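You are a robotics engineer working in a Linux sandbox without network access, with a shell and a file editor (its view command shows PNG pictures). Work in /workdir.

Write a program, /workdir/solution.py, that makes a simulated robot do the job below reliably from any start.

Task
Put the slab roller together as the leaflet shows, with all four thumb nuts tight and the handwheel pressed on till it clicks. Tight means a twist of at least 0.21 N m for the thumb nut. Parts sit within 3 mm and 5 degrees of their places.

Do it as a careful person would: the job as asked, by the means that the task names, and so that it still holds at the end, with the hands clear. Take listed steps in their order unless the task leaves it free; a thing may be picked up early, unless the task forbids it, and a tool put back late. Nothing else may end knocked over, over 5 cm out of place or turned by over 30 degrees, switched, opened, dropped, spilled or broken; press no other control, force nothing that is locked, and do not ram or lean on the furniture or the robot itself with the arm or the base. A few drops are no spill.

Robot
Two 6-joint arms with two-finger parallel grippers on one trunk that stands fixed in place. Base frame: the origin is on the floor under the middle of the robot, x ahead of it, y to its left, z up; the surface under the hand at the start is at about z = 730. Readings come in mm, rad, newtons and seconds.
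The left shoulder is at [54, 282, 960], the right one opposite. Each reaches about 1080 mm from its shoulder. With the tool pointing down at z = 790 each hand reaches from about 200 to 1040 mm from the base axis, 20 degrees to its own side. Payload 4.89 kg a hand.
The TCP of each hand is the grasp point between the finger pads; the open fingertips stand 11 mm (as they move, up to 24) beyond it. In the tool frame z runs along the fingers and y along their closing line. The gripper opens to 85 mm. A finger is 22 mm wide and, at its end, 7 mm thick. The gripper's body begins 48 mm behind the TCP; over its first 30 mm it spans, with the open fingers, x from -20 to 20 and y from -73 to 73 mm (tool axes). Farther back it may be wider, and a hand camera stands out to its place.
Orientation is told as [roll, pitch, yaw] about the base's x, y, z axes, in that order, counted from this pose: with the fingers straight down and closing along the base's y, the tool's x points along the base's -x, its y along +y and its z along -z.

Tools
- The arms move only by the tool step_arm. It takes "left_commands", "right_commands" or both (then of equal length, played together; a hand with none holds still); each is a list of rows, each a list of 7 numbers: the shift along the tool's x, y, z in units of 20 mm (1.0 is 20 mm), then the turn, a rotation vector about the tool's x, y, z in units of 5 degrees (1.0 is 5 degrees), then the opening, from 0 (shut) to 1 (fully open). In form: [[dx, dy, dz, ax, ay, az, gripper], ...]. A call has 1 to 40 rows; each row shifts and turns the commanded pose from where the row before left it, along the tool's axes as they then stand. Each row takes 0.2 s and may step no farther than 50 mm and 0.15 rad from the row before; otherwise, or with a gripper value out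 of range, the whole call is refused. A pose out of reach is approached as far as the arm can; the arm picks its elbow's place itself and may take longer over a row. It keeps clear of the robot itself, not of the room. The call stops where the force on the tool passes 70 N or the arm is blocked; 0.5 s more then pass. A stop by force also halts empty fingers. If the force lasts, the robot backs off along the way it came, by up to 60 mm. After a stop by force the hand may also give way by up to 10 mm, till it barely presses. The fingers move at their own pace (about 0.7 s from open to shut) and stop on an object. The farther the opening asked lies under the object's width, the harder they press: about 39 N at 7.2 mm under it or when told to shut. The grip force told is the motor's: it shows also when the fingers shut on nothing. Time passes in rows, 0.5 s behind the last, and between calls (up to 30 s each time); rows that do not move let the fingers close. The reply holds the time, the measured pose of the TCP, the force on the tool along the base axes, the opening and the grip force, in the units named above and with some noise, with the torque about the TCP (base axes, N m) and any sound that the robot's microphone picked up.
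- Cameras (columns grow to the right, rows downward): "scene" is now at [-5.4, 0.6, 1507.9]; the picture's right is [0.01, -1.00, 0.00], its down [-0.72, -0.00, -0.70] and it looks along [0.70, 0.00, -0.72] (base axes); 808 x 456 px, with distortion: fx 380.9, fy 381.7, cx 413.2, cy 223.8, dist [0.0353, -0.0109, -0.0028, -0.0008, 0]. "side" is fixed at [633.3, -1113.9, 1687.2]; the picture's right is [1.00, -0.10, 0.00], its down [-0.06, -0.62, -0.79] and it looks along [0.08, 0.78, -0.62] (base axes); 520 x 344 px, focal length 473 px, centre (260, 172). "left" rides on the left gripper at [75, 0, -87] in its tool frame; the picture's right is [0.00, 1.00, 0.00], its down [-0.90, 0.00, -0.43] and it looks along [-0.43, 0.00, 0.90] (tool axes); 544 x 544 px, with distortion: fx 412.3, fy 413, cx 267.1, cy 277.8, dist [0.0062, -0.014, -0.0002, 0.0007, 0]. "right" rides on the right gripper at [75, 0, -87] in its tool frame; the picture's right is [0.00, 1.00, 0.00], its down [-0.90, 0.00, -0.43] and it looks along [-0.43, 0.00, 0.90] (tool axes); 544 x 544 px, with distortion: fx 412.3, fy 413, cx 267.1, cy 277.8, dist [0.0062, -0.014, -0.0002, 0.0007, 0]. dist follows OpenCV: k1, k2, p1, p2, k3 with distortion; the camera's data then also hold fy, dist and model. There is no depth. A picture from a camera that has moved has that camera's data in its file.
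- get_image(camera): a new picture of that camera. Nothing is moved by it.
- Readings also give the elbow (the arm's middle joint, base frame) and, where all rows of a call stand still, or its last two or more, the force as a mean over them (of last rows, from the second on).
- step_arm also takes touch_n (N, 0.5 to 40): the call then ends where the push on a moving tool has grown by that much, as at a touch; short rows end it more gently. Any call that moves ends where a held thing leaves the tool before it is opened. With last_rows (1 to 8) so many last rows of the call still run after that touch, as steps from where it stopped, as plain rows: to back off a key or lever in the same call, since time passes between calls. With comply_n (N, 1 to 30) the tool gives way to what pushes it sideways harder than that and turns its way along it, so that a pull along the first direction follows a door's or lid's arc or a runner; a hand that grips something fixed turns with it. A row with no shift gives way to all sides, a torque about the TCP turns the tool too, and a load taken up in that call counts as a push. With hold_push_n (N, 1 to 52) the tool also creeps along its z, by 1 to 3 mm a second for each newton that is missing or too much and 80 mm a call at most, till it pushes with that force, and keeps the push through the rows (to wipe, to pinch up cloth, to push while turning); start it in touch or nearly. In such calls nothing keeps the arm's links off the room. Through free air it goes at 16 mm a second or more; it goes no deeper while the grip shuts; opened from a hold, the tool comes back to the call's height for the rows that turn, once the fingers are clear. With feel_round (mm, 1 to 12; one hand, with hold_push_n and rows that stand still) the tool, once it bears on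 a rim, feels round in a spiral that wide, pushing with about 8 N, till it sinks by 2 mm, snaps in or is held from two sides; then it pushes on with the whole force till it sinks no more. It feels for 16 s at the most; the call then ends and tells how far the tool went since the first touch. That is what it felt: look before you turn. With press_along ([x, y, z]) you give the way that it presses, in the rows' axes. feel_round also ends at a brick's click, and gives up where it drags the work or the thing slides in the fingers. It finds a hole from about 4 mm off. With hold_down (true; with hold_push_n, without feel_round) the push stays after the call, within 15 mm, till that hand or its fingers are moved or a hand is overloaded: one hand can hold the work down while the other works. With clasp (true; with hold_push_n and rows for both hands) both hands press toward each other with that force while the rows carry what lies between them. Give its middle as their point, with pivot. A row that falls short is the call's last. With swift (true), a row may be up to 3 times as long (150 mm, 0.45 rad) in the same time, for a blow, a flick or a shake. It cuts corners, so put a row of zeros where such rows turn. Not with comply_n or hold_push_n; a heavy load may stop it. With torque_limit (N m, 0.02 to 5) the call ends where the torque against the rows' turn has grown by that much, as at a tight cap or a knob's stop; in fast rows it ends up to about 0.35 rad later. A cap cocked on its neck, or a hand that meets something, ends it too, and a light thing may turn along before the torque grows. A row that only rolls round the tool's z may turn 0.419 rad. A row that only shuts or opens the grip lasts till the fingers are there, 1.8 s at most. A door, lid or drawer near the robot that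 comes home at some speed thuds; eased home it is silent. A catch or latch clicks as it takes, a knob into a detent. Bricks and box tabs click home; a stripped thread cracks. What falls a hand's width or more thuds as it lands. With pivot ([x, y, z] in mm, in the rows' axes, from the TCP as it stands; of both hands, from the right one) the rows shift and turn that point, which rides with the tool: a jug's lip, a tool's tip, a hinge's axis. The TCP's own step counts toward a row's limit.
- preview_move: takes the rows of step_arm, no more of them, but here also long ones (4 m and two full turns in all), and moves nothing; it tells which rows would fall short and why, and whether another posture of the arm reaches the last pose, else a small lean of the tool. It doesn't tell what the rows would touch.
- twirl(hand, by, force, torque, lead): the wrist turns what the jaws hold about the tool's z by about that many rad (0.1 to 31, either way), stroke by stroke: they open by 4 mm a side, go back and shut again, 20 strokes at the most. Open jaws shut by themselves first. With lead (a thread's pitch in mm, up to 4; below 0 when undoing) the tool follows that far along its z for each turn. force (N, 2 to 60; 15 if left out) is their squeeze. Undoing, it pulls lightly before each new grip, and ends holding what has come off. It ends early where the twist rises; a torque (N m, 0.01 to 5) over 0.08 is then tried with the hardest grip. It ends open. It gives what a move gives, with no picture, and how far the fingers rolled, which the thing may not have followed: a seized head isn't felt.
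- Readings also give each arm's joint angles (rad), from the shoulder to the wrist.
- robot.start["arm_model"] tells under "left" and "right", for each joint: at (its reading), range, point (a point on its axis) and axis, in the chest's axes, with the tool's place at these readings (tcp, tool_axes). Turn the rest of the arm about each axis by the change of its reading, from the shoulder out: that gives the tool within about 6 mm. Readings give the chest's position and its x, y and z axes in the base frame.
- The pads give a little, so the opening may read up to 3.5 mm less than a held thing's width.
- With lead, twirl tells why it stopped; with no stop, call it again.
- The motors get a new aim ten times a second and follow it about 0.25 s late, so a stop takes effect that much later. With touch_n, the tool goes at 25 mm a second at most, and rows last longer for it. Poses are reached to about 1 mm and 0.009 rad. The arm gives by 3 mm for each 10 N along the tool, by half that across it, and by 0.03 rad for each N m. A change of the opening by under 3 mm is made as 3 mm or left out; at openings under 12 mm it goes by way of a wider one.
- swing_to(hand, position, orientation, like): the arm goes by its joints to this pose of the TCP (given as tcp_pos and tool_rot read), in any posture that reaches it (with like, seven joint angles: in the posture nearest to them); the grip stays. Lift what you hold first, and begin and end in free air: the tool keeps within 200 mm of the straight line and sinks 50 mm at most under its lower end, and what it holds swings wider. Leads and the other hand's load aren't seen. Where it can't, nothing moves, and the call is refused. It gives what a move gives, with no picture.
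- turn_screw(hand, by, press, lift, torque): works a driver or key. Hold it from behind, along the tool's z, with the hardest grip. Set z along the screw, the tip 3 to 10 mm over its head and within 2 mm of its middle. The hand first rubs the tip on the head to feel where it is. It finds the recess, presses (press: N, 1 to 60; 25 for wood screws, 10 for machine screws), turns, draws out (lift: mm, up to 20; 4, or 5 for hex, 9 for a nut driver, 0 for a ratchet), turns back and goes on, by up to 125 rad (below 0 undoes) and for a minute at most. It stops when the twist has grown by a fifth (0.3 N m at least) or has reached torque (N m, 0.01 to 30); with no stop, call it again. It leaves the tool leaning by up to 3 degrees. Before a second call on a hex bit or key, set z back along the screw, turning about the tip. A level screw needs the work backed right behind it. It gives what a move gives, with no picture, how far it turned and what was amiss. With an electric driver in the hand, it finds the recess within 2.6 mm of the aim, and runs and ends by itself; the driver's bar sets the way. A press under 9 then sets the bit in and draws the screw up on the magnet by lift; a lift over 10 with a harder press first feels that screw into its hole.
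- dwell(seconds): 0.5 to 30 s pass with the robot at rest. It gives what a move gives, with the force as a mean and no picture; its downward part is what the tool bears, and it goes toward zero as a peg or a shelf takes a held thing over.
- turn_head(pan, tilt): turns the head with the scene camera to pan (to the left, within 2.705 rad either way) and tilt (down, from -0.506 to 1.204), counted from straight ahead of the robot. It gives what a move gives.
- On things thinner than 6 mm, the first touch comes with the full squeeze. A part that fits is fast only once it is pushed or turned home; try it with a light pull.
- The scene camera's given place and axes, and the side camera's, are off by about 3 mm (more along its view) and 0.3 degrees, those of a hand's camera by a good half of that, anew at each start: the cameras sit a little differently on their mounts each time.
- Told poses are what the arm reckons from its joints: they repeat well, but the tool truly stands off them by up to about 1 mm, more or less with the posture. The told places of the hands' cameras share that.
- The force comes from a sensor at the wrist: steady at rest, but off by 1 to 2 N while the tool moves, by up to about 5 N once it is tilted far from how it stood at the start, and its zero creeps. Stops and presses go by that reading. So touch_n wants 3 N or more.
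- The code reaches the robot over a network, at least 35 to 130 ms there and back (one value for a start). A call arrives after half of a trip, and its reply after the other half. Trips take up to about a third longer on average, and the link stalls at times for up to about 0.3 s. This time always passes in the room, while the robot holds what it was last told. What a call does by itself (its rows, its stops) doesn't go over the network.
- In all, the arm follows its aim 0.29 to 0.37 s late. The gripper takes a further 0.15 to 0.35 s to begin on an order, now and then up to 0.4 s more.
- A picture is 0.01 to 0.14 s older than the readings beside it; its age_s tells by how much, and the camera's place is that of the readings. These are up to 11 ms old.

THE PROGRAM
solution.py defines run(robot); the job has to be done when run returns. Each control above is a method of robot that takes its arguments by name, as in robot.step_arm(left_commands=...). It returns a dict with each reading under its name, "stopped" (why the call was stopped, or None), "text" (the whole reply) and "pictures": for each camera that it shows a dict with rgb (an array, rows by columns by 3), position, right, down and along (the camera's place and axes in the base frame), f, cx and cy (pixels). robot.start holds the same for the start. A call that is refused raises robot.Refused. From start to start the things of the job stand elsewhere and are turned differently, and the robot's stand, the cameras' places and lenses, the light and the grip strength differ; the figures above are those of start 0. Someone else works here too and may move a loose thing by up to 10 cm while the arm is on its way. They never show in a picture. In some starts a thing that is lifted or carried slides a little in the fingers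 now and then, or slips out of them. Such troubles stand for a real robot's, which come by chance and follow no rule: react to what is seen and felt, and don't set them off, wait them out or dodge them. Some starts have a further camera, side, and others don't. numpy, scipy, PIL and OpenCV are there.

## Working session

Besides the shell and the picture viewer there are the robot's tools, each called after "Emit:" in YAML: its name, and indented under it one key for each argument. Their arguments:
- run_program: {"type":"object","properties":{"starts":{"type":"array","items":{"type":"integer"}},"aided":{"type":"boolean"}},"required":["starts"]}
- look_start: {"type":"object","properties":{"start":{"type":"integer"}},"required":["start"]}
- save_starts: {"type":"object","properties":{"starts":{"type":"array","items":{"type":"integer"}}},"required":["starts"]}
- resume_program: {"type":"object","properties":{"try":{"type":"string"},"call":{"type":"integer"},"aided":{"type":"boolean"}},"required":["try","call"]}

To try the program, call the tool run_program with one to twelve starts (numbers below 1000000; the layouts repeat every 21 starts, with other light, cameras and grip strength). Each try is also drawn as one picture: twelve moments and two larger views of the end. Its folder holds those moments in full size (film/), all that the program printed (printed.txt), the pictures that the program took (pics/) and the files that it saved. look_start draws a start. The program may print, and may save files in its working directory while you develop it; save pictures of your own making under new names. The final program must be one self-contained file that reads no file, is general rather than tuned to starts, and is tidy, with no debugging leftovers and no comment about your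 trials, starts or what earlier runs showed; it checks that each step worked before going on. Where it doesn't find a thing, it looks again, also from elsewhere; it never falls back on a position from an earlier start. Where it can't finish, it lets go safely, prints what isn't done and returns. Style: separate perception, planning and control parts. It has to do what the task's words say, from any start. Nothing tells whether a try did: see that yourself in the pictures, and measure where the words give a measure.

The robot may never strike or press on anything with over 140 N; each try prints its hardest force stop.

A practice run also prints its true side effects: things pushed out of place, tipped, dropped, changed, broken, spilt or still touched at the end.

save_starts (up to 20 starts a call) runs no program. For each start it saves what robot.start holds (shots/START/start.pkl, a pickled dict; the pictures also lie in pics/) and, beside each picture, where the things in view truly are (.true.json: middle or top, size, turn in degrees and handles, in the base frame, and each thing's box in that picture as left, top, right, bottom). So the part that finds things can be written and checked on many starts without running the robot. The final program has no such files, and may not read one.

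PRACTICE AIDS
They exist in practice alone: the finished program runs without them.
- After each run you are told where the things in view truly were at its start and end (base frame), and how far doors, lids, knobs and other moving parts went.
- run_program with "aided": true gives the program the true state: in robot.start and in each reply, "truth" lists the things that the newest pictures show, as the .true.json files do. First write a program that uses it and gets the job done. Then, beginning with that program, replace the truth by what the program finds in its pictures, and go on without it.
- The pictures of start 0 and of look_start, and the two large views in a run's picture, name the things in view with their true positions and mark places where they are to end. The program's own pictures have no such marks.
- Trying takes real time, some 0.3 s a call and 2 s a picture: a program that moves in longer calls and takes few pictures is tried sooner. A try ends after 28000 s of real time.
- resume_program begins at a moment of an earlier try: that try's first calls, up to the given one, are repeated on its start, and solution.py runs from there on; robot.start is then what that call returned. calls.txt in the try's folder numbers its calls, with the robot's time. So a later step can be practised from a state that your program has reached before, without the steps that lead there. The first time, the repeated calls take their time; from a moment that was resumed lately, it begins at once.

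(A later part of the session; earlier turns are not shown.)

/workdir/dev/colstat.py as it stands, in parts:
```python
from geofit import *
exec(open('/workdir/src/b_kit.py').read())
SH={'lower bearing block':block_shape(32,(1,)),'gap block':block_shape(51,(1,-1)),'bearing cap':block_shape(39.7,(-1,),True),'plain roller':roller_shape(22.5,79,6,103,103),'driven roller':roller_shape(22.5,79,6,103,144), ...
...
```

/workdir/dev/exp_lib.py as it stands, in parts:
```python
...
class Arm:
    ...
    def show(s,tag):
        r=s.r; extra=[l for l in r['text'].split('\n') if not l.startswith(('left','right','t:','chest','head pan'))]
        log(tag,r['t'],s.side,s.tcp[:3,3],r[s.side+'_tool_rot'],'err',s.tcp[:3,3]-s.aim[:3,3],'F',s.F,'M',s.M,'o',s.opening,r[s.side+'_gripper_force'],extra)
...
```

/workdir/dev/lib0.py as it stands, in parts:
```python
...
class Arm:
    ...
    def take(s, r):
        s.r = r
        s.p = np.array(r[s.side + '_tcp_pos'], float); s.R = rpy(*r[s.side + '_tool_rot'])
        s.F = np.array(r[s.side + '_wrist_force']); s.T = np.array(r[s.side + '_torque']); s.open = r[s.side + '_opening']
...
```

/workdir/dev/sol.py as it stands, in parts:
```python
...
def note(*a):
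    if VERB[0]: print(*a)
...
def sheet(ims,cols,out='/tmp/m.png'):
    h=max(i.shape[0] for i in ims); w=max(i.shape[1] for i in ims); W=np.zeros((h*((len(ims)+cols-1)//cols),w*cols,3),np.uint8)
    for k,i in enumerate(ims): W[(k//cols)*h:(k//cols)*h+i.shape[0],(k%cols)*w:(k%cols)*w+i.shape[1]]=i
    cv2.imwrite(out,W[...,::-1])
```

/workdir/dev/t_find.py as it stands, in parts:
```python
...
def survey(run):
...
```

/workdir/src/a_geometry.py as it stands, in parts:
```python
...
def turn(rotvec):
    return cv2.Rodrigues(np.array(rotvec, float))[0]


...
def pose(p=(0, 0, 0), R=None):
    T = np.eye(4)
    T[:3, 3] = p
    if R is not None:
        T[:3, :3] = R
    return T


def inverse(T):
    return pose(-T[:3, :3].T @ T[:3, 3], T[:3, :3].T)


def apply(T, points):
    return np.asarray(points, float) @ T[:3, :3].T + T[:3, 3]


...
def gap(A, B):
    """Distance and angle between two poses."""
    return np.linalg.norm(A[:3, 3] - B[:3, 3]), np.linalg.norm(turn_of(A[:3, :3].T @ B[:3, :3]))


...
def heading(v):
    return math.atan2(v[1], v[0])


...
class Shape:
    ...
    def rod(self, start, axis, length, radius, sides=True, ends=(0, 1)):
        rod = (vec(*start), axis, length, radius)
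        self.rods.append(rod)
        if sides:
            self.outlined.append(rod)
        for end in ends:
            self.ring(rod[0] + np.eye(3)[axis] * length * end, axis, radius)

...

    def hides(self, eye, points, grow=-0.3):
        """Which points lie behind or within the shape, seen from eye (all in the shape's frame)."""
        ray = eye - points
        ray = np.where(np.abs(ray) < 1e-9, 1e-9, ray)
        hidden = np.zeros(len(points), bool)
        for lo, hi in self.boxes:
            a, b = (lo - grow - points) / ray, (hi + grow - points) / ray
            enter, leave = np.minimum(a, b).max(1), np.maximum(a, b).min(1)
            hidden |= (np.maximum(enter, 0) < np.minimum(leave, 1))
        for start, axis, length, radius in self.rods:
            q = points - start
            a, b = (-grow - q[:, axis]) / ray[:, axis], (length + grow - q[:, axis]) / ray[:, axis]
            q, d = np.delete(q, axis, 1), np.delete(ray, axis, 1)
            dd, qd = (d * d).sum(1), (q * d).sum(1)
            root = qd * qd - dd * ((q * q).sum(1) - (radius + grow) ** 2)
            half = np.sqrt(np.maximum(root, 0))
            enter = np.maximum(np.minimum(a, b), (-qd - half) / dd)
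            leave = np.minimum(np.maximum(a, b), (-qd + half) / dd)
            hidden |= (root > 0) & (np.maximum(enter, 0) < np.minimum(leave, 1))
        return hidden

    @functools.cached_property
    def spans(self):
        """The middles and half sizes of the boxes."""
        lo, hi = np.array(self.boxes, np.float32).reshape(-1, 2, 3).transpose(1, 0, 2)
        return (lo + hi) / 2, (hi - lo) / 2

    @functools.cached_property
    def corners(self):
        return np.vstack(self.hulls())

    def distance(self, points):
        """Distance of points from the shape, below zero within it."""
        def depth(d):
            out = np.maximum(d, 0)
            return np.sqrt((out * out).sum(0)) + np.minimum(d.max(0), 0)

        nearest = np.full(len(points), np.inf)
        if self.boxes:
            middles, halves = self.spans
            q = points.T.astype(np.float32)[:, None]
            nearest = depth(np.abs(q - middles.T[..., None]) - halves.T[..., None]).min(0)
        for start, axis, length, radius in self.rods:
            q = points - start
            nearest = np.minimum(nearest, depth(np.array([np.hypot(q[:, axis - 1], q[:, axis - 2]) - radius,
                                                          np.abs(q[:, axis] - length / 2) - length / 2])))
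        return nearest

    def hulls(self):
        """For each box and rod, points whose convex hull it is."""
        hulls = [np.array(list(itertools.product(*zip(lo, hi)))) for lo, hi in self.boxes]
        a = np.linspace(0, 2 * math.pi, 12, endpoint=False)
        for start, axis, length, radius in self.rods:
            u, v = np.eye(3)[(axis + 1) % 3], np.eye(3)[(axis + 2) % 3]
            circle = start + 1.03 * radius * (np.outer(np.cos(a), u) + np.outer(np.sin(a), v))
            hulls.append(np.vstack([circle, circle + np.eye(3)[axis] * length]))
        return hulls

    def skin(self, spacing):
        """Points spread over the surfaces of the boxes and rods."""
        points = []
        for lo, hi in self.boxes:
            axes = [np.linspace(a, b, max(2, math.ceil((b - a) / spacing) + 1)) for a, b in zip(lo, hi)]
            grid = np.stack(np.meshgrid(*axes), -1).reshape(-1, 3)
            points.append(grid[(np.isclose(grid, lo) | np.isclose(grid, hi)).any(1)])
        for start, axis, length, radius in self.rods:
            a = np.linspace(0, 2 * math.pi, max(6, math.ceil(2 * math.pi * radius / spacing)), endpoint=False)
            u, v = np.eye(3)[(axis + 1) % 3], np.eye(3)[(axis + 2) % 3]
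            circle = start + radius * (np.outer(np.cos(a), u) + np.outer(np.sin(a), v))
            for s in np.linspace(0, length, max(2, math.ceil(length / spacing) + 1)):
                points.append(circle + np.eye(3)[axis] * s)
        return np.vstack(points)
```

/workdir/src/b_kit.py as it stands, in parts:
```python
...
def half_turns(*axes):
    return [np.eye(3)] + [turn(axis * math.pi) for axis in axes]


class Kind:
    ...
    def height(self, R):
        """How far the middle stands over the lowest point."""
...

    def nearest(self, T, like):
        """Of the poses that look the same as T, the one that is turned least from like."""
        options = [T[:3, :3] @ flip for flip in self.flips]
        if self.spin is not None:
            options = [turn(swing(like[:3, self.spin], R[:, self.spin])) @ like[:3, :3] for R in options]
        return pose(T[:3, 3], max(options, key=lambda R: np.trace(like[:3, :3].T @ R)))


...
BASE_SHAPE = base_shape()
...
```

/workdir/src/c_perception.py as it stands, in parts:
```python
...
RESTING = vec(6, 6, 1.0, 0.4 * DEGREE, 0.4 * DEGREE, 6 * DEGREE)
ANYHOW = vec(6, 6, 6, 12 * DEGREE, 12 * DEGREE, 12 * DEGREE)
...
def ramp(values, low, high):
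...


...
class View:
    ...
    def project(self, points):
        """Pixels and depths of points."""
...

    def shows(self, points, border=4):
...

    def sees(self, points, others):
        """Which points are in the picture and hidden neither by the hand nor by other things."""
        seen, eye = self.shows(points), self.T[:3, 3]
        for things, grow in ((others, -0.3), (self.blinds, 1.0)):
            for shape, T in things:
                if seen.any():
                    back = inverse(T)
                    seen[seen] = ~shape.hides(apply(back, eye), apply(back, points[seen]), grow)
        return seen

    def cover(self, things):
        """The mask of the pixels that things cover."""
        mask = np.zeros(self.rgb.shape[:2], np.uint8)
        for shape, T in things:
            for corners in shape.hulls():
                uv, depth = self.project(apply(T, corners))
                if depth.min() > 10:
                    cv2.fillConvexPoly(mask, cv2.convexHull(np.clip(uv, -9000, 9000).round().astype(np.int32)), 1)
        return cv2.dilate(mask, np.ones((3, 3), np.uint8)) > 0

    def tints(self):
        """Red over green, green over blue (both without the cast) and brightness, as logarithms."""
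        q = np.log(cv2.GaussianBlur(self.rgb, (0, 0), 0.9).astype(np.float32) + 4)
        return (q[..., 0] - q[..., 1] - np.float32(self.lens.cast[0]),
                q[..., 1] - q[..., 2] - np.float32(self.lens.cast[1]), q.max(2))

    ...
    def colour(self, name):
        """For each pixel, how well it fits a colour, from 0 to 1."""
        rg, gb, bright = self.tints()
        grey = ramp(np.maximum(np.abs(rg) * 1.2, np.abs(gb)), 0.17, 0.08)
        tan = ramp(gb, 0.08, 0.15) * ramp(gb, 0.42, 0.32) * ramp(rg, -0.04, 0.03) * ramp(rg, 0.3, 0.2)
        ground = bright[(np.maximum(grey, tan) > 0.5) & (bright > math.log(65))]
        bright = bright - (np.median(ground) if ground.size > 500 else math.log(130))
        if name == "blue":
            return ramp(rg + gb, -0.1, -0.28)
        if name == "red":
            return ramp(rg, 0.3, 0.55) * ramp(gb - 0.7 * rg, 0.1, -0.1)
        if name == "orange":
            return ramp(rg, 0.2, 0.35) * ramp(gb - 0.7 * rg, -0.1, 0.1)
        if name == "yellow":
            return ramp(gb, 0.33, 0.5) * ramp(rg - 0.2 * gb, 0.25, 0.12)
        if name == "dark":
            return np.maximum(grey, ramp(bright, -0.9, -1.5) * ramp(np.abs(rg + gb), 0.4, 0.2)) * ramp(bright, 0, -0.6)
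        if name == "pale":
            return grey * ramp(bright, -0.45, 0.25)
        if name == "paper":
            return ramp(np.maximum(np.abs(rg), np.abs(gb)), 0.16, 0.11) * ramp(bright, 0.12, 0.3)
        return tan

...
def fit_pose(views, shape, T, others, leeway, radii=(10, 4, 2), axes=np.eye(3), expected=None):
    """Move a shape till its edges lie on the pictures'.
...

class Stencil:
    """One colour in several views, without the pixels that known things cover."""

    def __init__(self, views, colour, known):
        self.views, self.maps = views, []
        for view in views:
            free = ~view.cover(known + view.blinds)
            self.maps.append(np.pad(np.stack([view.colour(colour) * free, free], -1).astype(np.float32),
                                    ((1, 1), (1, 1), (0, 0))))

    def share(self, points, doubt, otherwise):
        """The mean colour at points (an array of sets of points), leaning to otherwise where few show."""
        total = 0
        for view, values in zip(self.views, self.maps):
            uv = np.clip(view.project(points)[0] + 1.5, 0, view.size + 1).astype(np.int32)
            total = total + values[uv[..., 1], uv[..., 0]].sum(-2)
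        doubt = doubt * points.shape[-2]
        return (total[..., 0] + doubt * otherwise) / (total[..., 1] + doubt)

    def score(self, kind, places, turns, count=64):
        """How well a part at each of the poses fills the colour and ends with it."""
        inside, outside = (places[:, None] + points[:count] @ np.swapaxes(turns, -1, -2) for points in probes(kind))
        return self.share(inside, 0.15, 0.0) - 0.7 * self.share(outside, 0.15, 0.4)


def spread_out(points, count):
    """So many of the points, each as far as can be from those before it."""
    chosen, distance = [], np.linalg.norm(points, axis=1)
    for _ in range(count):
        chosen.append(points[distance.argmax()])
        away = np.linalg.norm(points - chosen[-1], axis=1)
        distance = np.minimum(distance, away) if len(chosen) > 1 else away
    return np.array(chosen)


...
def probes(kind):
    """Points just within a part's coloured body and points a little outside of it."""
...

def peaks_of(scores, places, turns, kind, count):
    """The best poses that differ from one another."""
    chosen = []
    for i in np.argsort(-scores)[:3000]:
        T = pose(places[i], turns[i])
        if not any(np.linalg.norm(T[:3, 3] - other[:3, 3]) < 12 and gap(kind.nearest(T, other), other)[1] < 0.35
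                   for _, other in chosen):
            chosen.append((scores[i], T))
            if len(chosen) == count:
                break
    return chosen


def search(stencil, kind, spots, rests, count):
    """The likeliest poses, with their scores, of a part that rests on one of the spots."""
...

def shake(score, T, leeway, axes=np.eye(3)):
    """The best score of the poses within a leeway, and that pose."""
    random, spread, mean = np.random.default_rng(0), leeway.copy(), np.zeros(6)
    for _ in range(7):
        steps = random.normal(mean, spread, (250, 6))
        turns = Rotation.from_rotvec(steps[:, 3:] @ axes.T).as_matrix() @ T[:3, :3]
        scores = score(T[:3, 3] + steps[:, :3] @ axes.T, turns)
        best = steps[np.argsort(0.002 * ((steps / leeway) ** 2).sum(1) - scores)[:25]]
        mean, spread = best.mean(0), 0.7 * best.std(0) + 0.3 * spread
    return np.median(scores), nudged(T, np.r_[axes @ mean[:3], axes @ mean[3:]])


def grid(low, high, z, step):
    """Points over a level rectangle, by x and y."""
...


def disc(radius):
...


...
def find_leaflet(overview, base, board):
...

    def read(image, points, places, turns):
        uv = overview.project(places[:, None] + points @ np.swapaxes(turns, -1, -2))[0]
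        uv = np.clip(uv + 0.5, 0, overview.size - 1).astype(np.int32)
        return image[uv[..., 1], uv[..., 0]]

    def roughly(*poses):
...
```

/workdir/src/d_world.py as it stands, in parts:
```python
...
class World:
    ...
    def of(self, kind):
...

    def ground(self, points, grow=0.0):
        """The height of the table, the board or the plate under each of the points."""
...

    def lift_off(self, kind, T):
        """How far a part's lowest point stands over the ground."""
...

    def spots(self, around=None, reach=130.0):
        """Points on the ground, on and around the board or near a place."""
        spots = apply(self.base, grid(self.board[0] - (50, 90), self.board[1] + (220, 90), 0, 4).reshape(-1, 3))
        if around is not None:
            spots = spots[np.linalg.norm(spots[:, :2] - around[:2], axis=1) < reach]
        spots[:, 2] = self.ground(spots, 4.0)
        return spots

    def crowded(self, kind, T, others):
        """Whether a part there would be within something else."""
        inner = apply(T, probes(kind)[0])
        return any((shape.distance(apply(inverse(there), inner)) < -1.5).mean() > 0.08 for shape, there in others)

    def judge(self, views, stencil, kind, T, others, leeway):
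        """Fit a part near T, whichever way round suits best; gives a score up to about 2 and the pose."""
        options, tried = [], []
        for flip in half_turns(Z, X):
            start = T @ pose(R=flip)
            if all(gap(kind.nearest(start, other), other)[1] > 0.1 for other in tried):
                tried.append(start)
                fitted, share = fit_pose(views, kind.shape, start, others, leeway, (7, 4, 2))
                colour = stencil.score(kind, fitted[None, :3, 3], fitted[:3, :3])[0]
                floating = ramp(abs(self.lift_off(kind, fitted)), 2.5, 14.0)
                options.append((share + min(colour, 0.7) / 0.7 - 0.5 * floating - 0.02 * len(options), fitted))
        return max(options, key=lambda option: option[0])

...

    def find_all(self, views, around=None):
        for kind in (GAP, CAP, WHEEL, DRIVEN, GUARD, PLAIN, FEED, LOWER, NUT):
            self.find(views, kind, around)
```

View /tmp/m.png

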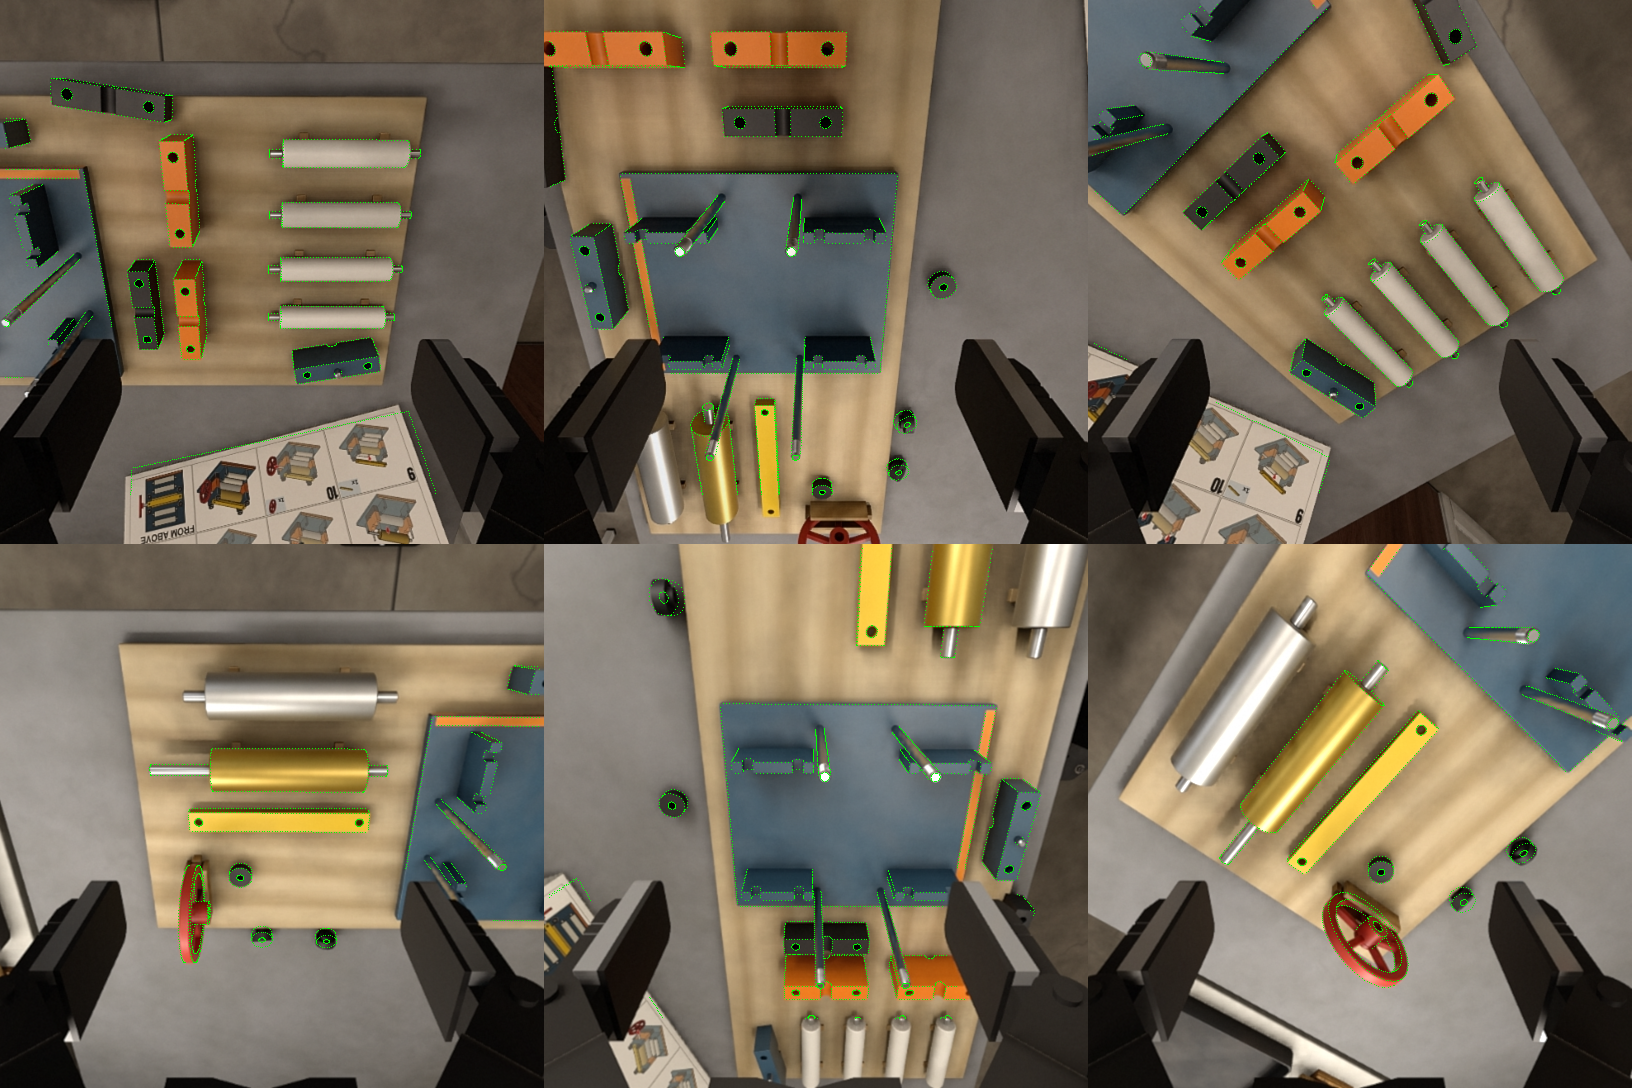

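```bash
cd /workdir; python3 - <<'E'
p='src/a_geometry.py'; s=open(p).read()
i=s.index('    def hides(self'); j=s.index('    def hulls(self):')
s=s[:i]+'''    @functools.cached_property
    def spans(self):
        """The middles and the half sizes of the boxes, by axis."""
        lo, hi = np.array(self.boxes, np.float32).reshape(-1, 2, 3).transpose(1, 2, 0)[..., None]
        return (lo + hi) / 2, (hi - lo) / 2

    @functools.cached_property
    def bundles(self):
        """The rods along each axis: the axes (their own last), their middles, half lengths and radii."""
        bundles = []
        for axis in {rod[1] for rod in self.rods}:
            order = [axis - 2, axis - 1, axis]
            rows = np.array([[*(start + np.eye(3)[axis] * length / 2)[order], length / 2, radius]
                             for start, along, length, radius in self.rods if along == axis], np.float32).T[..., None]
            bundles.append((order, rows[:3], rows[3], rows[4]))
        return bundles

    @functools.cached_property
    def corners(self):
        return np.vstack(self.hulls())

    @functools.cached_property
    def bounds(self):
        return self.corners.min(0), self.corners.max(0)

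    def hides(self, eye, points, grow=-0.3):
        """Which points lie behind or within the shape, seen from eye (all in the shape's frame)."""
        ray, q = (eye - points).T.astype(np.float32)[:, None], points.T.astype(np.float32)[:, None]
        ray = np.where(np.abs(ray) < 1e-6, np.float32(1e-6), ray)
        middles, halves = self.spans
        passing, within = (middles - q) / ray, (halves + grow) / np.abs(ray)
        crossings = [((passing - within).max(0), (passing + within).min(0))]
        for order, middles, halves, radii in self.bundles:
            p, d = q[order] - middles, ray[order]
            passing, within = -p[2] / d[2], (halves + grow) / np.abs(d[2])
            dd = d[0] ** 2 + d[1] ** 2
            nearest = -(p[0] * d[0] + p[1] * d[1]) / dd
            root = ((radii + grow) ** 2 - (p[0] * d[1] - p[1] * d[0]) ** 2 / dd) / dd
            half = np.sqrt(np.maximum(root, 0))
            crossings.append((np.maximum(passing - within, nearest - half), np.minimum(passing + within, nearest + half)))
        return np.vstack([np.maximum(enter, 0) < np.minimum(leave, 1) for enter, leave in crossings]).any(0)

    def distance(self, points):
        """Distance of points from the shape, below zero within it."""
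        q = points.T.astype(np.float32)[:, None]
        outside = [np.abs(q - self.spans[0]) - self.spans[1]]
        for order, middles, halves, radii in self.bundles:
            p = q[order] - middles
            outside.append(np.array([np.hypot(p[0], p[1]) - radii, np.abs(p[2]) - halves]))
        return np.vstack([np.sqrt((np.maximum(d, 0) ** 2).sum(0)) + np.minimum(d.max(0), 0) for d in outside]).min(0)

'''+s[j:]
open(p,'w').write(s)

p='src/c_perception.py'; s=open(p).read()
i=s.index('    def sees(self'); j=s.index('    def cover(self')
s=s[:i]+'''    def sees(self, points, others):
        """Which points are in the picture and hidden neither by the hand nor by other things."""
        seen, eye = self.shows(points), self.T[:3, 3]
        for things, grow in ((others, -0.3), (self.blinds, 1.0)):
            for shape, T in things:
                if not seen.any():
                    break
                back = inverse(T)
                local, local_eye = apply(back, points[seen]), apply(back, eye)
                if ((np.minimum(local.min(0), local_eye) < shape.bounds[1]).all()
                        and (np.maximum(local.max(0), local_eye) > shape.bounds[0]).all()):
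                    seen[seen] = ~shape.hides(local_eye, local, grow)
        return seen

    def read(self, image, points):
        """An image's values at points; those outside of the picture get its border's."""
        camera = inverse(self.T)
        q = camera[:3, :3].astype(np.float32) @ points.reshape(-1, 3).T.astype(np.float32)
        q += camera[:3, 3:].astype(np.float32)
        depth = np.maximum(q[2], 1)
        u, v = (np.clip(q[i] / depth * float(self.focal[i]) + float(self.centre[i] + 0.5), 0,
                        int(self.size[i]) - 1).astype(np.int32) for i in range(2))
        return image.take(v * int(self.size[0]) + u).reshape(points.shape[:-1])

'''+s[j:]
s=s.replace('''    def tints(self):
        """Red over green, green over blue (both without the cast) and brightness, as logarithms."""
        q = np.log(cv2.GaussianBlur(self.rgb, (0, 0), 0.9).astype(np.float32) + 4)
''','''    def tints(self):
        """Red over green, green over blue (both without the cast) and brightness, as logarithms."""
        q = np.log(cv2.GaussianBlur(self.rgb, (0, 0), 0.9).astype(np.float32) + 4)
''').replace("q.max(2))","np.maximum(np.maximum(q[..., 0], q[..., 1]), q[..., 2]))")
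s=s.replace('''        if name == "paper":
            return ramp(np.maximum(np.abs(rg), np.abs(gb)), 0.16, 0.11) * ramp(bright, 0.12, 0.3)
''','')
s=s.replace("ground = bright[(np.maximum(grey, tan) > 0.5) & (bright > math.log(65))]","ground = bright[(np.maximum(grey, tan) > 0.5) & (bright > math.log(65))][::7]").replace("ground.size > 500","ground.size > 70")
s=s.replace("return grey * ramp(bright, -0.45, 0.25)","return grey * ramp(bright, -0.75, 0.15)")
i=s.index('class Stencil:'); j=s.index('def spread_out')
s=s[:i]+'''class Stencil:
    """One colour in several views, without the pixels that known things cover."""

    def __init__(self, views, colour, known):
        self.maps = {}
        for view in views:
            free = ~view.cover(known + view.blinds)
            free[[0, -1]], free[:, [0, -1]] = False, False
            self.maps[view] = (free * (view.colour(colour) + 1j)).astype(np.complex64)

    def share(self, points, doubt, otherwise, views=None):
        """The mean colour at points (an array of sets of points), leaning to otherwise where few show."""
        total = sum(view.read(self.maps[view], points).sum(-1) for view in views or self.maps)
        doubt = doubt * points.shape[-2]
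        return (total.real + doubt * otherwise) / (total.imag + doubt)

    def score(self, kind, places, turns):
        """How well a part at each of the poses, which lie close together, fills the colour and ends with it."""
        views = best_views(self.maps, places[0])
        inside, outside = (places[:, None] + points @ np.swapaxes(turns, -1, -2) for points in probes(kind))
        return self.share(inside, 0.15, 0.0, views) - 0.7 * self.share(outside, 0.15, 0.4, views)


def best_views(views, point):
    """The few views that show a place from nearest."""
    showing = [view for view in views if view.shows(point, -20)] or list(views)[:1]
    return sorted(showing, key=lambda view: np.linalg.norm(view.T[:3, 3] - point))[:3]


'''+s[j:]
i=s.index('def peaks_of'); j=s.index('def shake')
s=s[:i]+'''def search(stencil, kind, spots, rests):
    """Poses, the likeliest first, at which a part that rests on one of the spots (a grid) fits the colour."""
    step = np.linalg.norm(spots[1, 0, :2] - spots[0, 0, :2])
    along, radius, found = heading(spots[1, 0] - spots[0, 0]), int(kind.reach / step) + 5, []
    for rest in rests:
        middles = spots + Z * kind.height(rest)
        colour = stencil.share(middles[:, :, None], 0.1, 0.0).astype(np.float32)
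        upright = kind.spin is not None and abs(rest[2, kind.spin]) > 0.99
        yaws = [0.0] if upright else np.arange(0, math.pi, np.clip(7.0 / kind.reach, 0.09, 0.5))
        scores = []
        for yaw in yaws:
            inside = np.zeros((2 * radius + 1,) * 2, np.uint8)
            cells = (probes(kind)[0] @ (turn(Z * yaw) @ rest).T)[:, 1::-1] / step + radius
            cv2.fillConvexPoly(inside, cv2.convexHull(cells.round().astype(np.int32)), 1)
            outside = cv2.dilate(inside, disc(4)) - cv2.dilate(inside, disc(2))
            scores.append(cv2.filter2D(colour, -1, inside / inside.sum() - 0.7 * outside / outside.sum(),
                                       borderType=cv2.BORDER_CONSTANT))
        best, which = np.max(scores, 0), np.argmax(scores, 0)
        for cell in zip(*np.nonzero((best > 0.2) & (best == cv2.dilate(best, disc(3))))):
            found.append((best[cell], pose(middles[cell], turn(Z * (along + yaws[which[cell]])) @ rest)))
    return [T for _, T in sorted(found, key=lambda option: -option[0])]


'''+s[j:]
s=s.replace('''    def read(image, points, places, turns):
        uv = overview.project(places[:, None] + points @ np.swapaxes(turns, -1, -2))[0]
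        uv = np.clip(uv + 0.5, 0, overview.size - 1).astype(np.int32)
        return image[uv[..., 1], uv[..., 0]]
''','''    def read(image, points, places, turns):
        return overview.read(image, places[:, None] + points @ np.swapaxes(turns, -1, -2))
''')
s=s.replace("steps = random.normal(mean, spread, (250, 6))","steps = random.normal(mean, spread, (160, 6))").replace("scores)[:25]]","scores)[:16]]")
open(p,'w').write(s)

p='src/d_world.py'; s=open(p).read()
i=s.index('    def spots(self'); j=s.index('    def crowded')
s=s[:i]+'''    def spots(self, around=None, reach=150.0):
        """A grid of points on the ground, on and around the board or near a place."""
        low, high = self.board[0] - (60, 90), self.board[1] + (220, 90)
        if around is not None:
            middle = apply(inverse(self.base), around)[:2]
            low, high = middle - reach, middle + reach
        spots = apply(self.base, grid(low, high, 0, 4))
        spots[..., 2] = self.ground(spots, 4.0)
        return spots

'''+s[j:]
i=s.index('    def judge(self'); j=s.index('    def find_all')
s=s[:i]+'''    def judge(self, stencil, kind, T, others, leeway):
        """Fit a part near T, whichever way round suits best; gives a score up to 2 and the pose."""
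        views, options, tried = best_views(stencil.maps, T[:3, 3]), [], []
        for flip in half_turns(Z, X):
            start = T @ pose(R=flip)
            if all(gap(kind.nearest(start, other), other)[1] > 0.1 for other in tried):
                tried.append(start)
                fitted, share = fit_pose(views, kind.shape, start, others, leeway, (7, 4, 2))
                colour = stencil.score(kind, fitted[None, :3, 3], fitted[:3, :3])[0]
                floating = ramp(abs(self.lift_off(kind, fitted)), 2.5, 14.0)
                unusual = kind.rest_of(fitted) != 0
                options.append((share + min(colour / 0.55, 1) - 0.5 * floating - 0.06 * unusual, fitted))
        return max(options, key=lambda option: option[0])

    def stencil(self, views, kind, others):
        behind = BASE_SHAPE if kind.colour not in ("blue", "orange") else None
        return Stencil(views, kind.colour, [thing for thing in others if thing[0] is not behind])

    def find(self, views, kind, around=None):
        """Look for the missing parts of a kind, first in its usual way of lying."""
        missing, doubtful = [part for part in self.of(kind) if part.T is None], []
        stencil = self.stencil(views, kind, self.things()) if missing else None
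        for rests in (kind.rests[:1], kind.rests[1:] + kind.leanings):
            for T in search(stencil, kind, self.spots(around), rests)[:4 * len(missing) + 3] if missing else ():
                others = self.things()
                if not missing or self.crowded(kind, T, others):
                    continue
                colour, T = shake(functools.partial(stencil.score, kind), T, RESTING * (1, 1, 0.3, 1, 1, 1))
                if colour < 0.2:
                    continue
                score, T = self.judge(stencil, kind, T, others, RESTING)
                if 1.0 < score < SURE:
                    score, T = max((score, T), self.judge(stencil, kind, T, others, ANYHOW), key=lambda o: o[0])
                note("find", kind.name, round(colour, 2), round(score, 2), apply(inverse(self.base), T[:3, 3]))
                if score < SURE:
                    doubtful.append((score, T))
                elif not self.crowded(kind, T, others):
                    missing.pop().T = T
        for score, T in sorted(doubtful, key=lambda option: -option[0]):
            if missing and score > LIKELY and not self.crowded(kind, T, self.things()):
                missing.pop().T = T

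'''+s[j:]
s='SURE, LIKELY = 1.62, 1.3\n\n\n'+s
open(p,'w').write(s)
p='src/b_kit.py'; s=open(p).read()
s=s.replace('''    def nearest(self, T, like):''','''    def rest_of(self, T):
        """Which of the rests a pose is, or None if it leans."""
        for index, rest in enumerate(self.rests):
            for flip in self.flips:
                up, wanted = (T[:3, :3] @ flip)[2], rest[2]
                if (up @ wanted > 0.985 if self.spin is None else abs(math.asin(np.clip(up[self.spin], -1, 1))
                                                                      - math.asin(wanted[self.spin])) < 0.17):
                    return index
        return None

    def nearest(self, T, like):''')
open(p,'w').write(s)
E
cd dev; V=1 python3 -m cProfile -o /tmp/prof t_find.py 007_start14 | cut -c1-450 | head -80; python3 -c "
import pstats; pstats.Stats('/tmp/prof').sort_stats('cumtime').print_stats(22)" | cut -c1-150 | tail -22;  python3 t_find.py 007_start12 007_start0 007_start11
```

```text
        1    0.001    0.001    4.160    4.160 t_find.py:2(survey)
        3    0.005    0.002    2.699    0.900 /workdir/src/c_perception.py:365(find_base)
       99    0.001    0.000    2.660    0.027 /workdir/src/c_perception.py:210(outlines)
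      273    0.002    0.000    2.659    0.010 /workdir/src/c_perception.py:211(<genexpr>)
      175    0.038    0.000    2.657    0.015 /workdir/src/c_perception.py:172(__init__)
       19    0.034    0.002    2.511    0.132 /workdir/src/c_perception.py:223(fit_pose)
      174    0.071    0.000    1.432    0.008 /workdir/src/c_perception.py:132(edges_across)
      450    0.504    0.001    1.219    0.003 /workdir/src/c_perception.py:134(slopes)
    496/2    0.006    0.000    1.178    0.589 <frozen importlib._bootstrap>:1349(_find_and_load)
    495/2    0.004    0.000    1.178    0.589 <frozen importlib._bootstrap>:1304(_find_and_load_unlocked)
    473/2    0.003    0.000    1.177    0.589 <frozen importlib._bootstrap>:911(_load_unlocked)
    385/2    0.002    0.000    1.177    0.589 <frozen importlib._bootstrap_external>:1017(exec_module)
   1173/5    0.005    0.000    1.174    0.235 <frozen importlib._bootstrap>:480(_call_with_frames_removed)
        2    0.019    0.009    1.174    0.587 /workdir/src/c_perception.py:246(calibrate)
        1    0.000    0.000    1.150    1.150 /workdir/dev/sol.py:1(<module>)
        1    0.000    0.000    1.013    1.013 /workdir/src/a_geometry.py:1(<module>)
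   469/10    0.001    0.000    0.942    0.094 {built-in method builtins.__import__}
      139    0.020    0.000    0.888    0.006 /workdir/src/c_perception.py:60(sees)
      252    0.246    0.001    0.782    0.003 /workdir/src/a_geometry.py:174(hides)
     8275    0.731    0.000    0.731    0.000 {method 'reduce' of 'numpy.ufunc' objects}

Traceback (most recent call last):
  File "t_find.py", line 19, in <module>
    t0=time.time(); W,hv,sc,Bs=survey(run); tr,b=truth(int(run.split('start')[1])%21); t1=time.time()
                               ~~~~~~^^^^^
  File "t_find.py", line 14, in survey
    hv=V['left']+V['right']; bd=find_board(sc,hv,B,[(BASE_SHAPE,B)])
                                ~~~~~~~~~~^^^^^^^^^^^^^^^^^^^^^^^^^^
  File "/workdir/src/c_perception.py", line 406, in find_board
    T, share = fit_pose(views, side, base, others, leeway, (10, 4, 2), base[:3, :3])
               ~~~~~~~~^^^^^^^^^^^^^^^^^^^^^^^^^^^^^^^^^^^^^^^^^^^^^^^^^^^^^^^^^^^^^
  File "/workdir/src/c_perception.py", line 234, in fit_pose
    found = outlines(views, shape, T, others, radius)
  File "/workdir/src/c_perception.py", line 212, in outlines
    return [outline for outline in found if len(outline.local)]
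                                   ^^^^^
  File "/workdir/src/c_perception.py", line 211, in <genexpr>
    found = (Outline(view, shape, T, others, radius, on_hand) for view in views)
             ~~~~~~~^^^^^^^^^^^^^^^^^^^^^^^^^^^^^^^^^^^^^^^^^
  File "/workdir/src/c_perception.py", line 179, in __init__
    keep = view.shows(points) if on_hand else view.sees(points, [(shape, T)] + others)
                                              ~~~~~~~~~^^^^^^^^^^^^^^^^^^^^^^^^^^^^^^^
  File "/workdir/src/c_perception.py", line 69, in sees
    if ((np.minimum(local.min(0), local_eye) < shape.bounds[1]).all()
                                               ^^^^^^^^^^^^
  File "/workdir/src/a_geometry.py", line 172, in bounds
    return self.corners.min(0), self.corners.max(0)
           ^^^^^^^^^^^^
  File "/workdir/src/a_geometry.py", line 168, in corners
    return np.vstack(self.hulls())
           ~~~~~~~~~^^^^^^^^^^^^^^
ValueError: need at least one array to concatenate
Traceback (most recent call last):
  File "/workdir/dev/t_find.py", line 19, in <module>
    t0=time.time(); W,hv,sc,Bs=survey(run); tr,b=truth(int(run.split('start')[1])%21); t1=time.time()
                               ~~~~~~^^^^^
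  File "/workdir/dev/t_find.py", line 14, in survey
    hv=V['left']+V['right']; bd=find_board(sc,hv,B,[(BASE_SHAPE,B)])
                                ~~~~~~~~~~^^^^^^^^^^^^^^^^^^^^^^^^^^
  File "/workdir/src/c_perception.py", line 406, in find_board
    T, share = fit_pose(views, side, base, others, leeway, (10, 4, 2), base[:3, :3])
               ~~~~~~~~^^^^^^^^^^^^^^^^^^^^^^^^^^^^^^^^^^^^^^^^^^^^^^^^^^^^^^^^^^^^^
  File "/workdir/src/c_perception.py", line 234, in fit_pose
    found = outlines(views, shape, T, others, radius)
  File "/workdir/src/c_perception.py", line 212, in outlines
    return [outline for outline in found if len(outline.local)]
                                   ^^^^^
  File "/workdir/src/c_perception.py", line 211, in <genexpr>
    found = (Outline(view, shape, T, others, radius, on_hand) for view in views)
             ~~~~~~~^^^^^^^^^^^^^^^^^^^^^^^^^^^^^^^^^^^^^^^^^
  File "/workdir/src/c_perception.py", line 179, in __init__
    keep = view.shows(points) if on_hand else view.sees(points, [(shape, T)] + others)
                                              ~~~~~~~~~^^^^^^^^^^^^^^^^^^^^^^^^^^^^^^^
  File "/workdir/src/c_perception.py", line 69, in sees
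    if ((np.minimum(local.min(0), local_eye) < shape.bounds[1]).all()
                                               ^^^^^^^^^^^^
  File "/workdir/src/a_geometry.py", line 172, in bounds
    return self.corners.min(0), self.corners.max(0)
           ^^^^^^^^^^^^
  File "/workdir/src/a_geometry.py", line 168, in corners
    return np.vstack(self.hulls())
           ~~~~~~~~~^^^^^^^^^^^^^^
ValueError: need at least one array to concatenate
```

```bash
cd /workdir; sed -i 's/        return np.vstack(self.hulls())/        return np.vstack(self.hulls() or [self.points])/' src/a_geometry.py
cd dev; V=1 python3 -m cProfile -o /tmp/prof t_find.py 007_start14 2>&1| cut -c1-450 | head -80; python3 -c "
import pstats; pstats.Stats('/tmp/prof').sort_stats('tottime').print_stats(12)" | cut -c1-150 | tail -15;  python3 t_find.py 007_start12 007_start0 007_start11 2>&1 | tail
```

```text
find gap block 0.71 1.89 [-110.42  213.22   11.17]
find gap block 0.69 1.9 [ 24.61 213.34  11.2 ]
find bearing cap 0.5 1.8 [ 98.08 381.18   6.56]
find bearing cap 0.5 1.76 [-164.34   12.02    5.62]
find handwheel 0.54 1.61 [  86.58 -366.44   40.28]
find handwheel 0.31 0.72 [ 126.51 -364.1    40.88]
find handwheel 0.22 0.5 [ 134.59 -383.62    4.33]
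find handwheel 0.22 0.57 [ 115.21 -380.62    3.73]
find handwheel 0.24 0.61 [ 111.45 -381.94   -7.43]
find handwheel 0.2 0.52 [ 148.12 -384.19   -7.07]
find driven roller 0.52 1.72 [ -73.74 -260.08    7.66]
find guard bar 0.65 1.85 [  -8.21 -268.15   -8.34]
find plain roller 0.39 1.45 [-148.64 -260.03    8.14]
find plain roller 0.25 0.58 [-144.11 -490.83   -3.39]
find plain roller 0.25 0.47 [   2.81 -494.34   -3.44]
find plain roller 0.24 0.45 [ -66.9  -493.95   -3.4 ]
find plain roller 0.25 0.5 [ 242.06 -478.89   -3.65]
find plain roller 0.23 0.47 [ 132.18 -483.22   -3.58]
find plain roller 0.21 0.41 [ 310.99 -447.47   -3.17]
find feed roller 0.68 1.84 [-82.72 374.     0.33]
find feed roller 0.67 1.79 [ 41.54 374.27  -0.93]
find feed roller 0.66 1.75 [-20.74 373.71   0.13]
find feed roller 0.67 1.88 [-144.58  373.79    0.63]
find lower bearing block 0.59 1.96 [ 24.63 160.2    1.63]
find lower bearing block 0.39 1.12 [-192.23  148.6     4.44]
find lower bearing block 0.26 0.25 [ 162.46 -241.09  -11.78]
find lower bearing block 0.24 0.77 [ 168.31 -195.05  -10.04]
find lower bearing block 0.23 0.19 [180.93   4.99  -9.49]
find lower bearing block 0.21 0.78 [-234.52  -54.54  -10.26]
find lower bearing block 0.24 0.15 [-205.07 -252.02  -12.69]
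find lower bearing block 0.22 0.8 [-234.44  -70.21  -10.24]
find lower bearing block 0.39 1.43 [-192.19  156.65    2.58]
find lower bearing block 0.38 0.8 [-193.74  160.53   35.85]
find thumb nut 0.6 1.51 [ 167.98 -288.49  -15.62]
find thumb nut 0.59 1.43 [ 168.17 -201.22  -16.51]
find thumb nut 0.52 1.89 [191.04  -7.79 -18.2 ]
find thumb nut 0.64 1.95 [  63.87 -313.88   -6.01]
find thumb nut 0.31 0.67 [-227.39  -57.85  -18.27]
find thumb nut 0.24 0.64 [-49.73 466.94 -18.19]
find thumb nut 0.24 0.56 [-107.4   466.99  -17.86]
find thumb nut 0.25 0.58 [-210.48   95.36  -17.49]
find thumb nut 0.27 0.49 [-204.54 -255.06  -18.27]
find thumb nut 0.25 0.58 [-203.66 -274.03  -17.81]
find thumb nut 0.2 0.44 [-225.91   31.03  -17.63]
find thumb nut 0.6 1.41 [ 162.63 -288.29  -10.93]
find thumb nut 0.64 1.57 [ 166.14 -288.55  -14.55]
find thumb nut 0.75 1.55 [ 166.11 -288.59  -14.66]
find thumb nut 0.57 1.47 [ 167.69 -288.28  -15.55]
find thumb nut 0.59 1.41 [ 171.08 -197.54  -13.79]
find thumb nut 0.59 1.35 [ 167.23 -195.54  -13.99]
find thumb nut 0.58 1.47 [ 168.28 -201.23  -16.55]
007_start14 [array([-0.69, -0.36, -0.82]), array([ 0.7 ,  0.78, -0.05])] [array([-0.05, -0.12,  0.01]), array([-0.01, -0.05, -0.04])] [-194.52 -427.11  153.88  451.35] 3.9 8.3
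   low 0.7/1.2 | low 0.9/0.2 | pla 0.4/0.2 | gap 0.8/0.3 | gap 0.9/0.2 | dri 1.0/0.0 | bea 0.9/0.3 | bea 0.8/0.3 | thu 4.9/90.0 | thu 1.2/4.4 | thumb at [  64. -314.   -6.] axis [ 0. -0.  1.] | thu 0.6/0.0 | fee 1.3/0.6 | fee 1.0/0.2 | fee 0.5/0.3 | fee 1.1/0.5 | gua 0.9/0.4 | handw at [  86. -366.   40.] axis [ 0.  1. -0.]
   ncalls  tottime  percall  cumtime  percall filename:lineno(function)
   154549    1.722    0.000    1.722    0.000 {method 'reduce' of 'numpy.ufunc' objects}
      343    0.925    0.003    0.925    0.003 {filter2D}
     8116    0.888    0.000    0.888    0.000 {remap}
     2703    0.846    0.000    1.905    0.001 /workdir/src/c_perception.py:134(slopes)
     4772    0.639    0.000    1.730    0.000 /workdir/src/a_geometry.py:174(hides)
    79313    0.446    0.000    0.467    0.000 /workdir/src/a_geometry.py:45(apply)
     5623    0.265    0.000    1.907    0.000 /workdir/src/c_perception.py:192(pull)
       73    0.213    0.003    0.322    0.004 /workdir/src/c_perception.py:94(tints)


007_start12 [array([ 0.79,  0.33, -0.13]), array([0.5 , 0.33, 0.32])] [array([-0.03, -0.22, -0.  ]), array([-0.14, -0.08,  0.02])] [-194.4  -426.7   153.81  451.28] 2.5 3.9
   low 0.4/0.4 | low 0.5/0.4 | plain roller MISSING | gap 0.5/0.3 | gap 0.3/0.3 | dri 1.1/0.4 | bea 0.4/0.1 | bea 0.8/1.0 | thu 1.0/0.3 | thu 1.1/0.1 | thu 0.5/0.1 | thumb at [ 198. -263.  -18.] axis [0. 0. 1.] | fee 1.0/0.5 | fee 0.8/0.5 | fee 0.4/0.1 | fee 0.7/0.4 | gua 0.5/0.4 | handw at [  88. -366.   40.] axis [-0.  1.  0.]
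007_start0 [array([-0.28, -0.41, -0.33]), array([0.38, 0.67, 0.01])] [array([-0.05, -0.13, -0.05]), array([-0.03, -0.05, -0.07])] [-194.49 -426.94  153.93  451.39] 2.2 5.7
   low 0.9/0.2 | low 0.6/0.3 | pla 0.6/0.2 | gap 0.6/0.5 | gap 0.7/0.3 | dri 0.5/0.1 | bea 0.3/0.4 | bea 0.7/0.2 | thumb at [ 171. -305.  -13.] axis [ 1.   -0.07 -0.  ] | thu 0.5/7.1 | thu 0.3/0.2 | thu 0.3/0.1 | fee 0.3/0.3 | fee 0.4/0.3 | fee 0.9/0.1 | fee 0.4/0.3 | gua 0.7/0.2 | handw at [  86. -366.   41.] axis [-0.  1.  0.]
007_start11 [array([ 0.79, -0.85, -0.25]), array([0.9 , 0.47, 0.27])] [array([-0.04, -0.22, -0.15]), array([-0.04, -0.18, -0.02])] [-204.   -427.21  154.1   451.3 ] 2.5 4.2
   low 1.0/0.4 | low 0.9/0.2 | pla 1.5/0.0 | gap 1.0/0.4 | gap 1.1/0.4 | dri 1.4/0.0 | bea 0.9/0.3 | bea 1.3/0.2 | thumb at [  55. -257.   -6.] axis [ 0. -0.  1.] | thu 0.9/0.1 | thu 2.9/111.2 | thu 0.9/0.1 | fee 1.8/0.3 | fee 1.7/0.8 | fee 1.5/0.5 | fee 2.1/0.4 | gua 1.0/0.5 | handw at [  87. -366.   41.] axis [-0.  1.  0.]
```

```bash
cd /workdir/dev; cat > t_mask.py <<'E'
from t_find import *
ims=[]
for run,k in (('007_start12',3),('007_start14',3),('007_start14',0)):
    W,hv,sc,Bs=survey(run); v=hv[k]
    ims+= [v.rgb]+[np.repeat((v.colour(n)*255).astype(np.uint8)[...,None],3,2) for n in ('pale','dark')]
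sheet([cv2.resize(i,None,fx=0.75,fy=0.75,interpolation=cv2.INTER_AREA) for i in ims],3)
E
python3 t_mask.py
```

```text
(no output)
```

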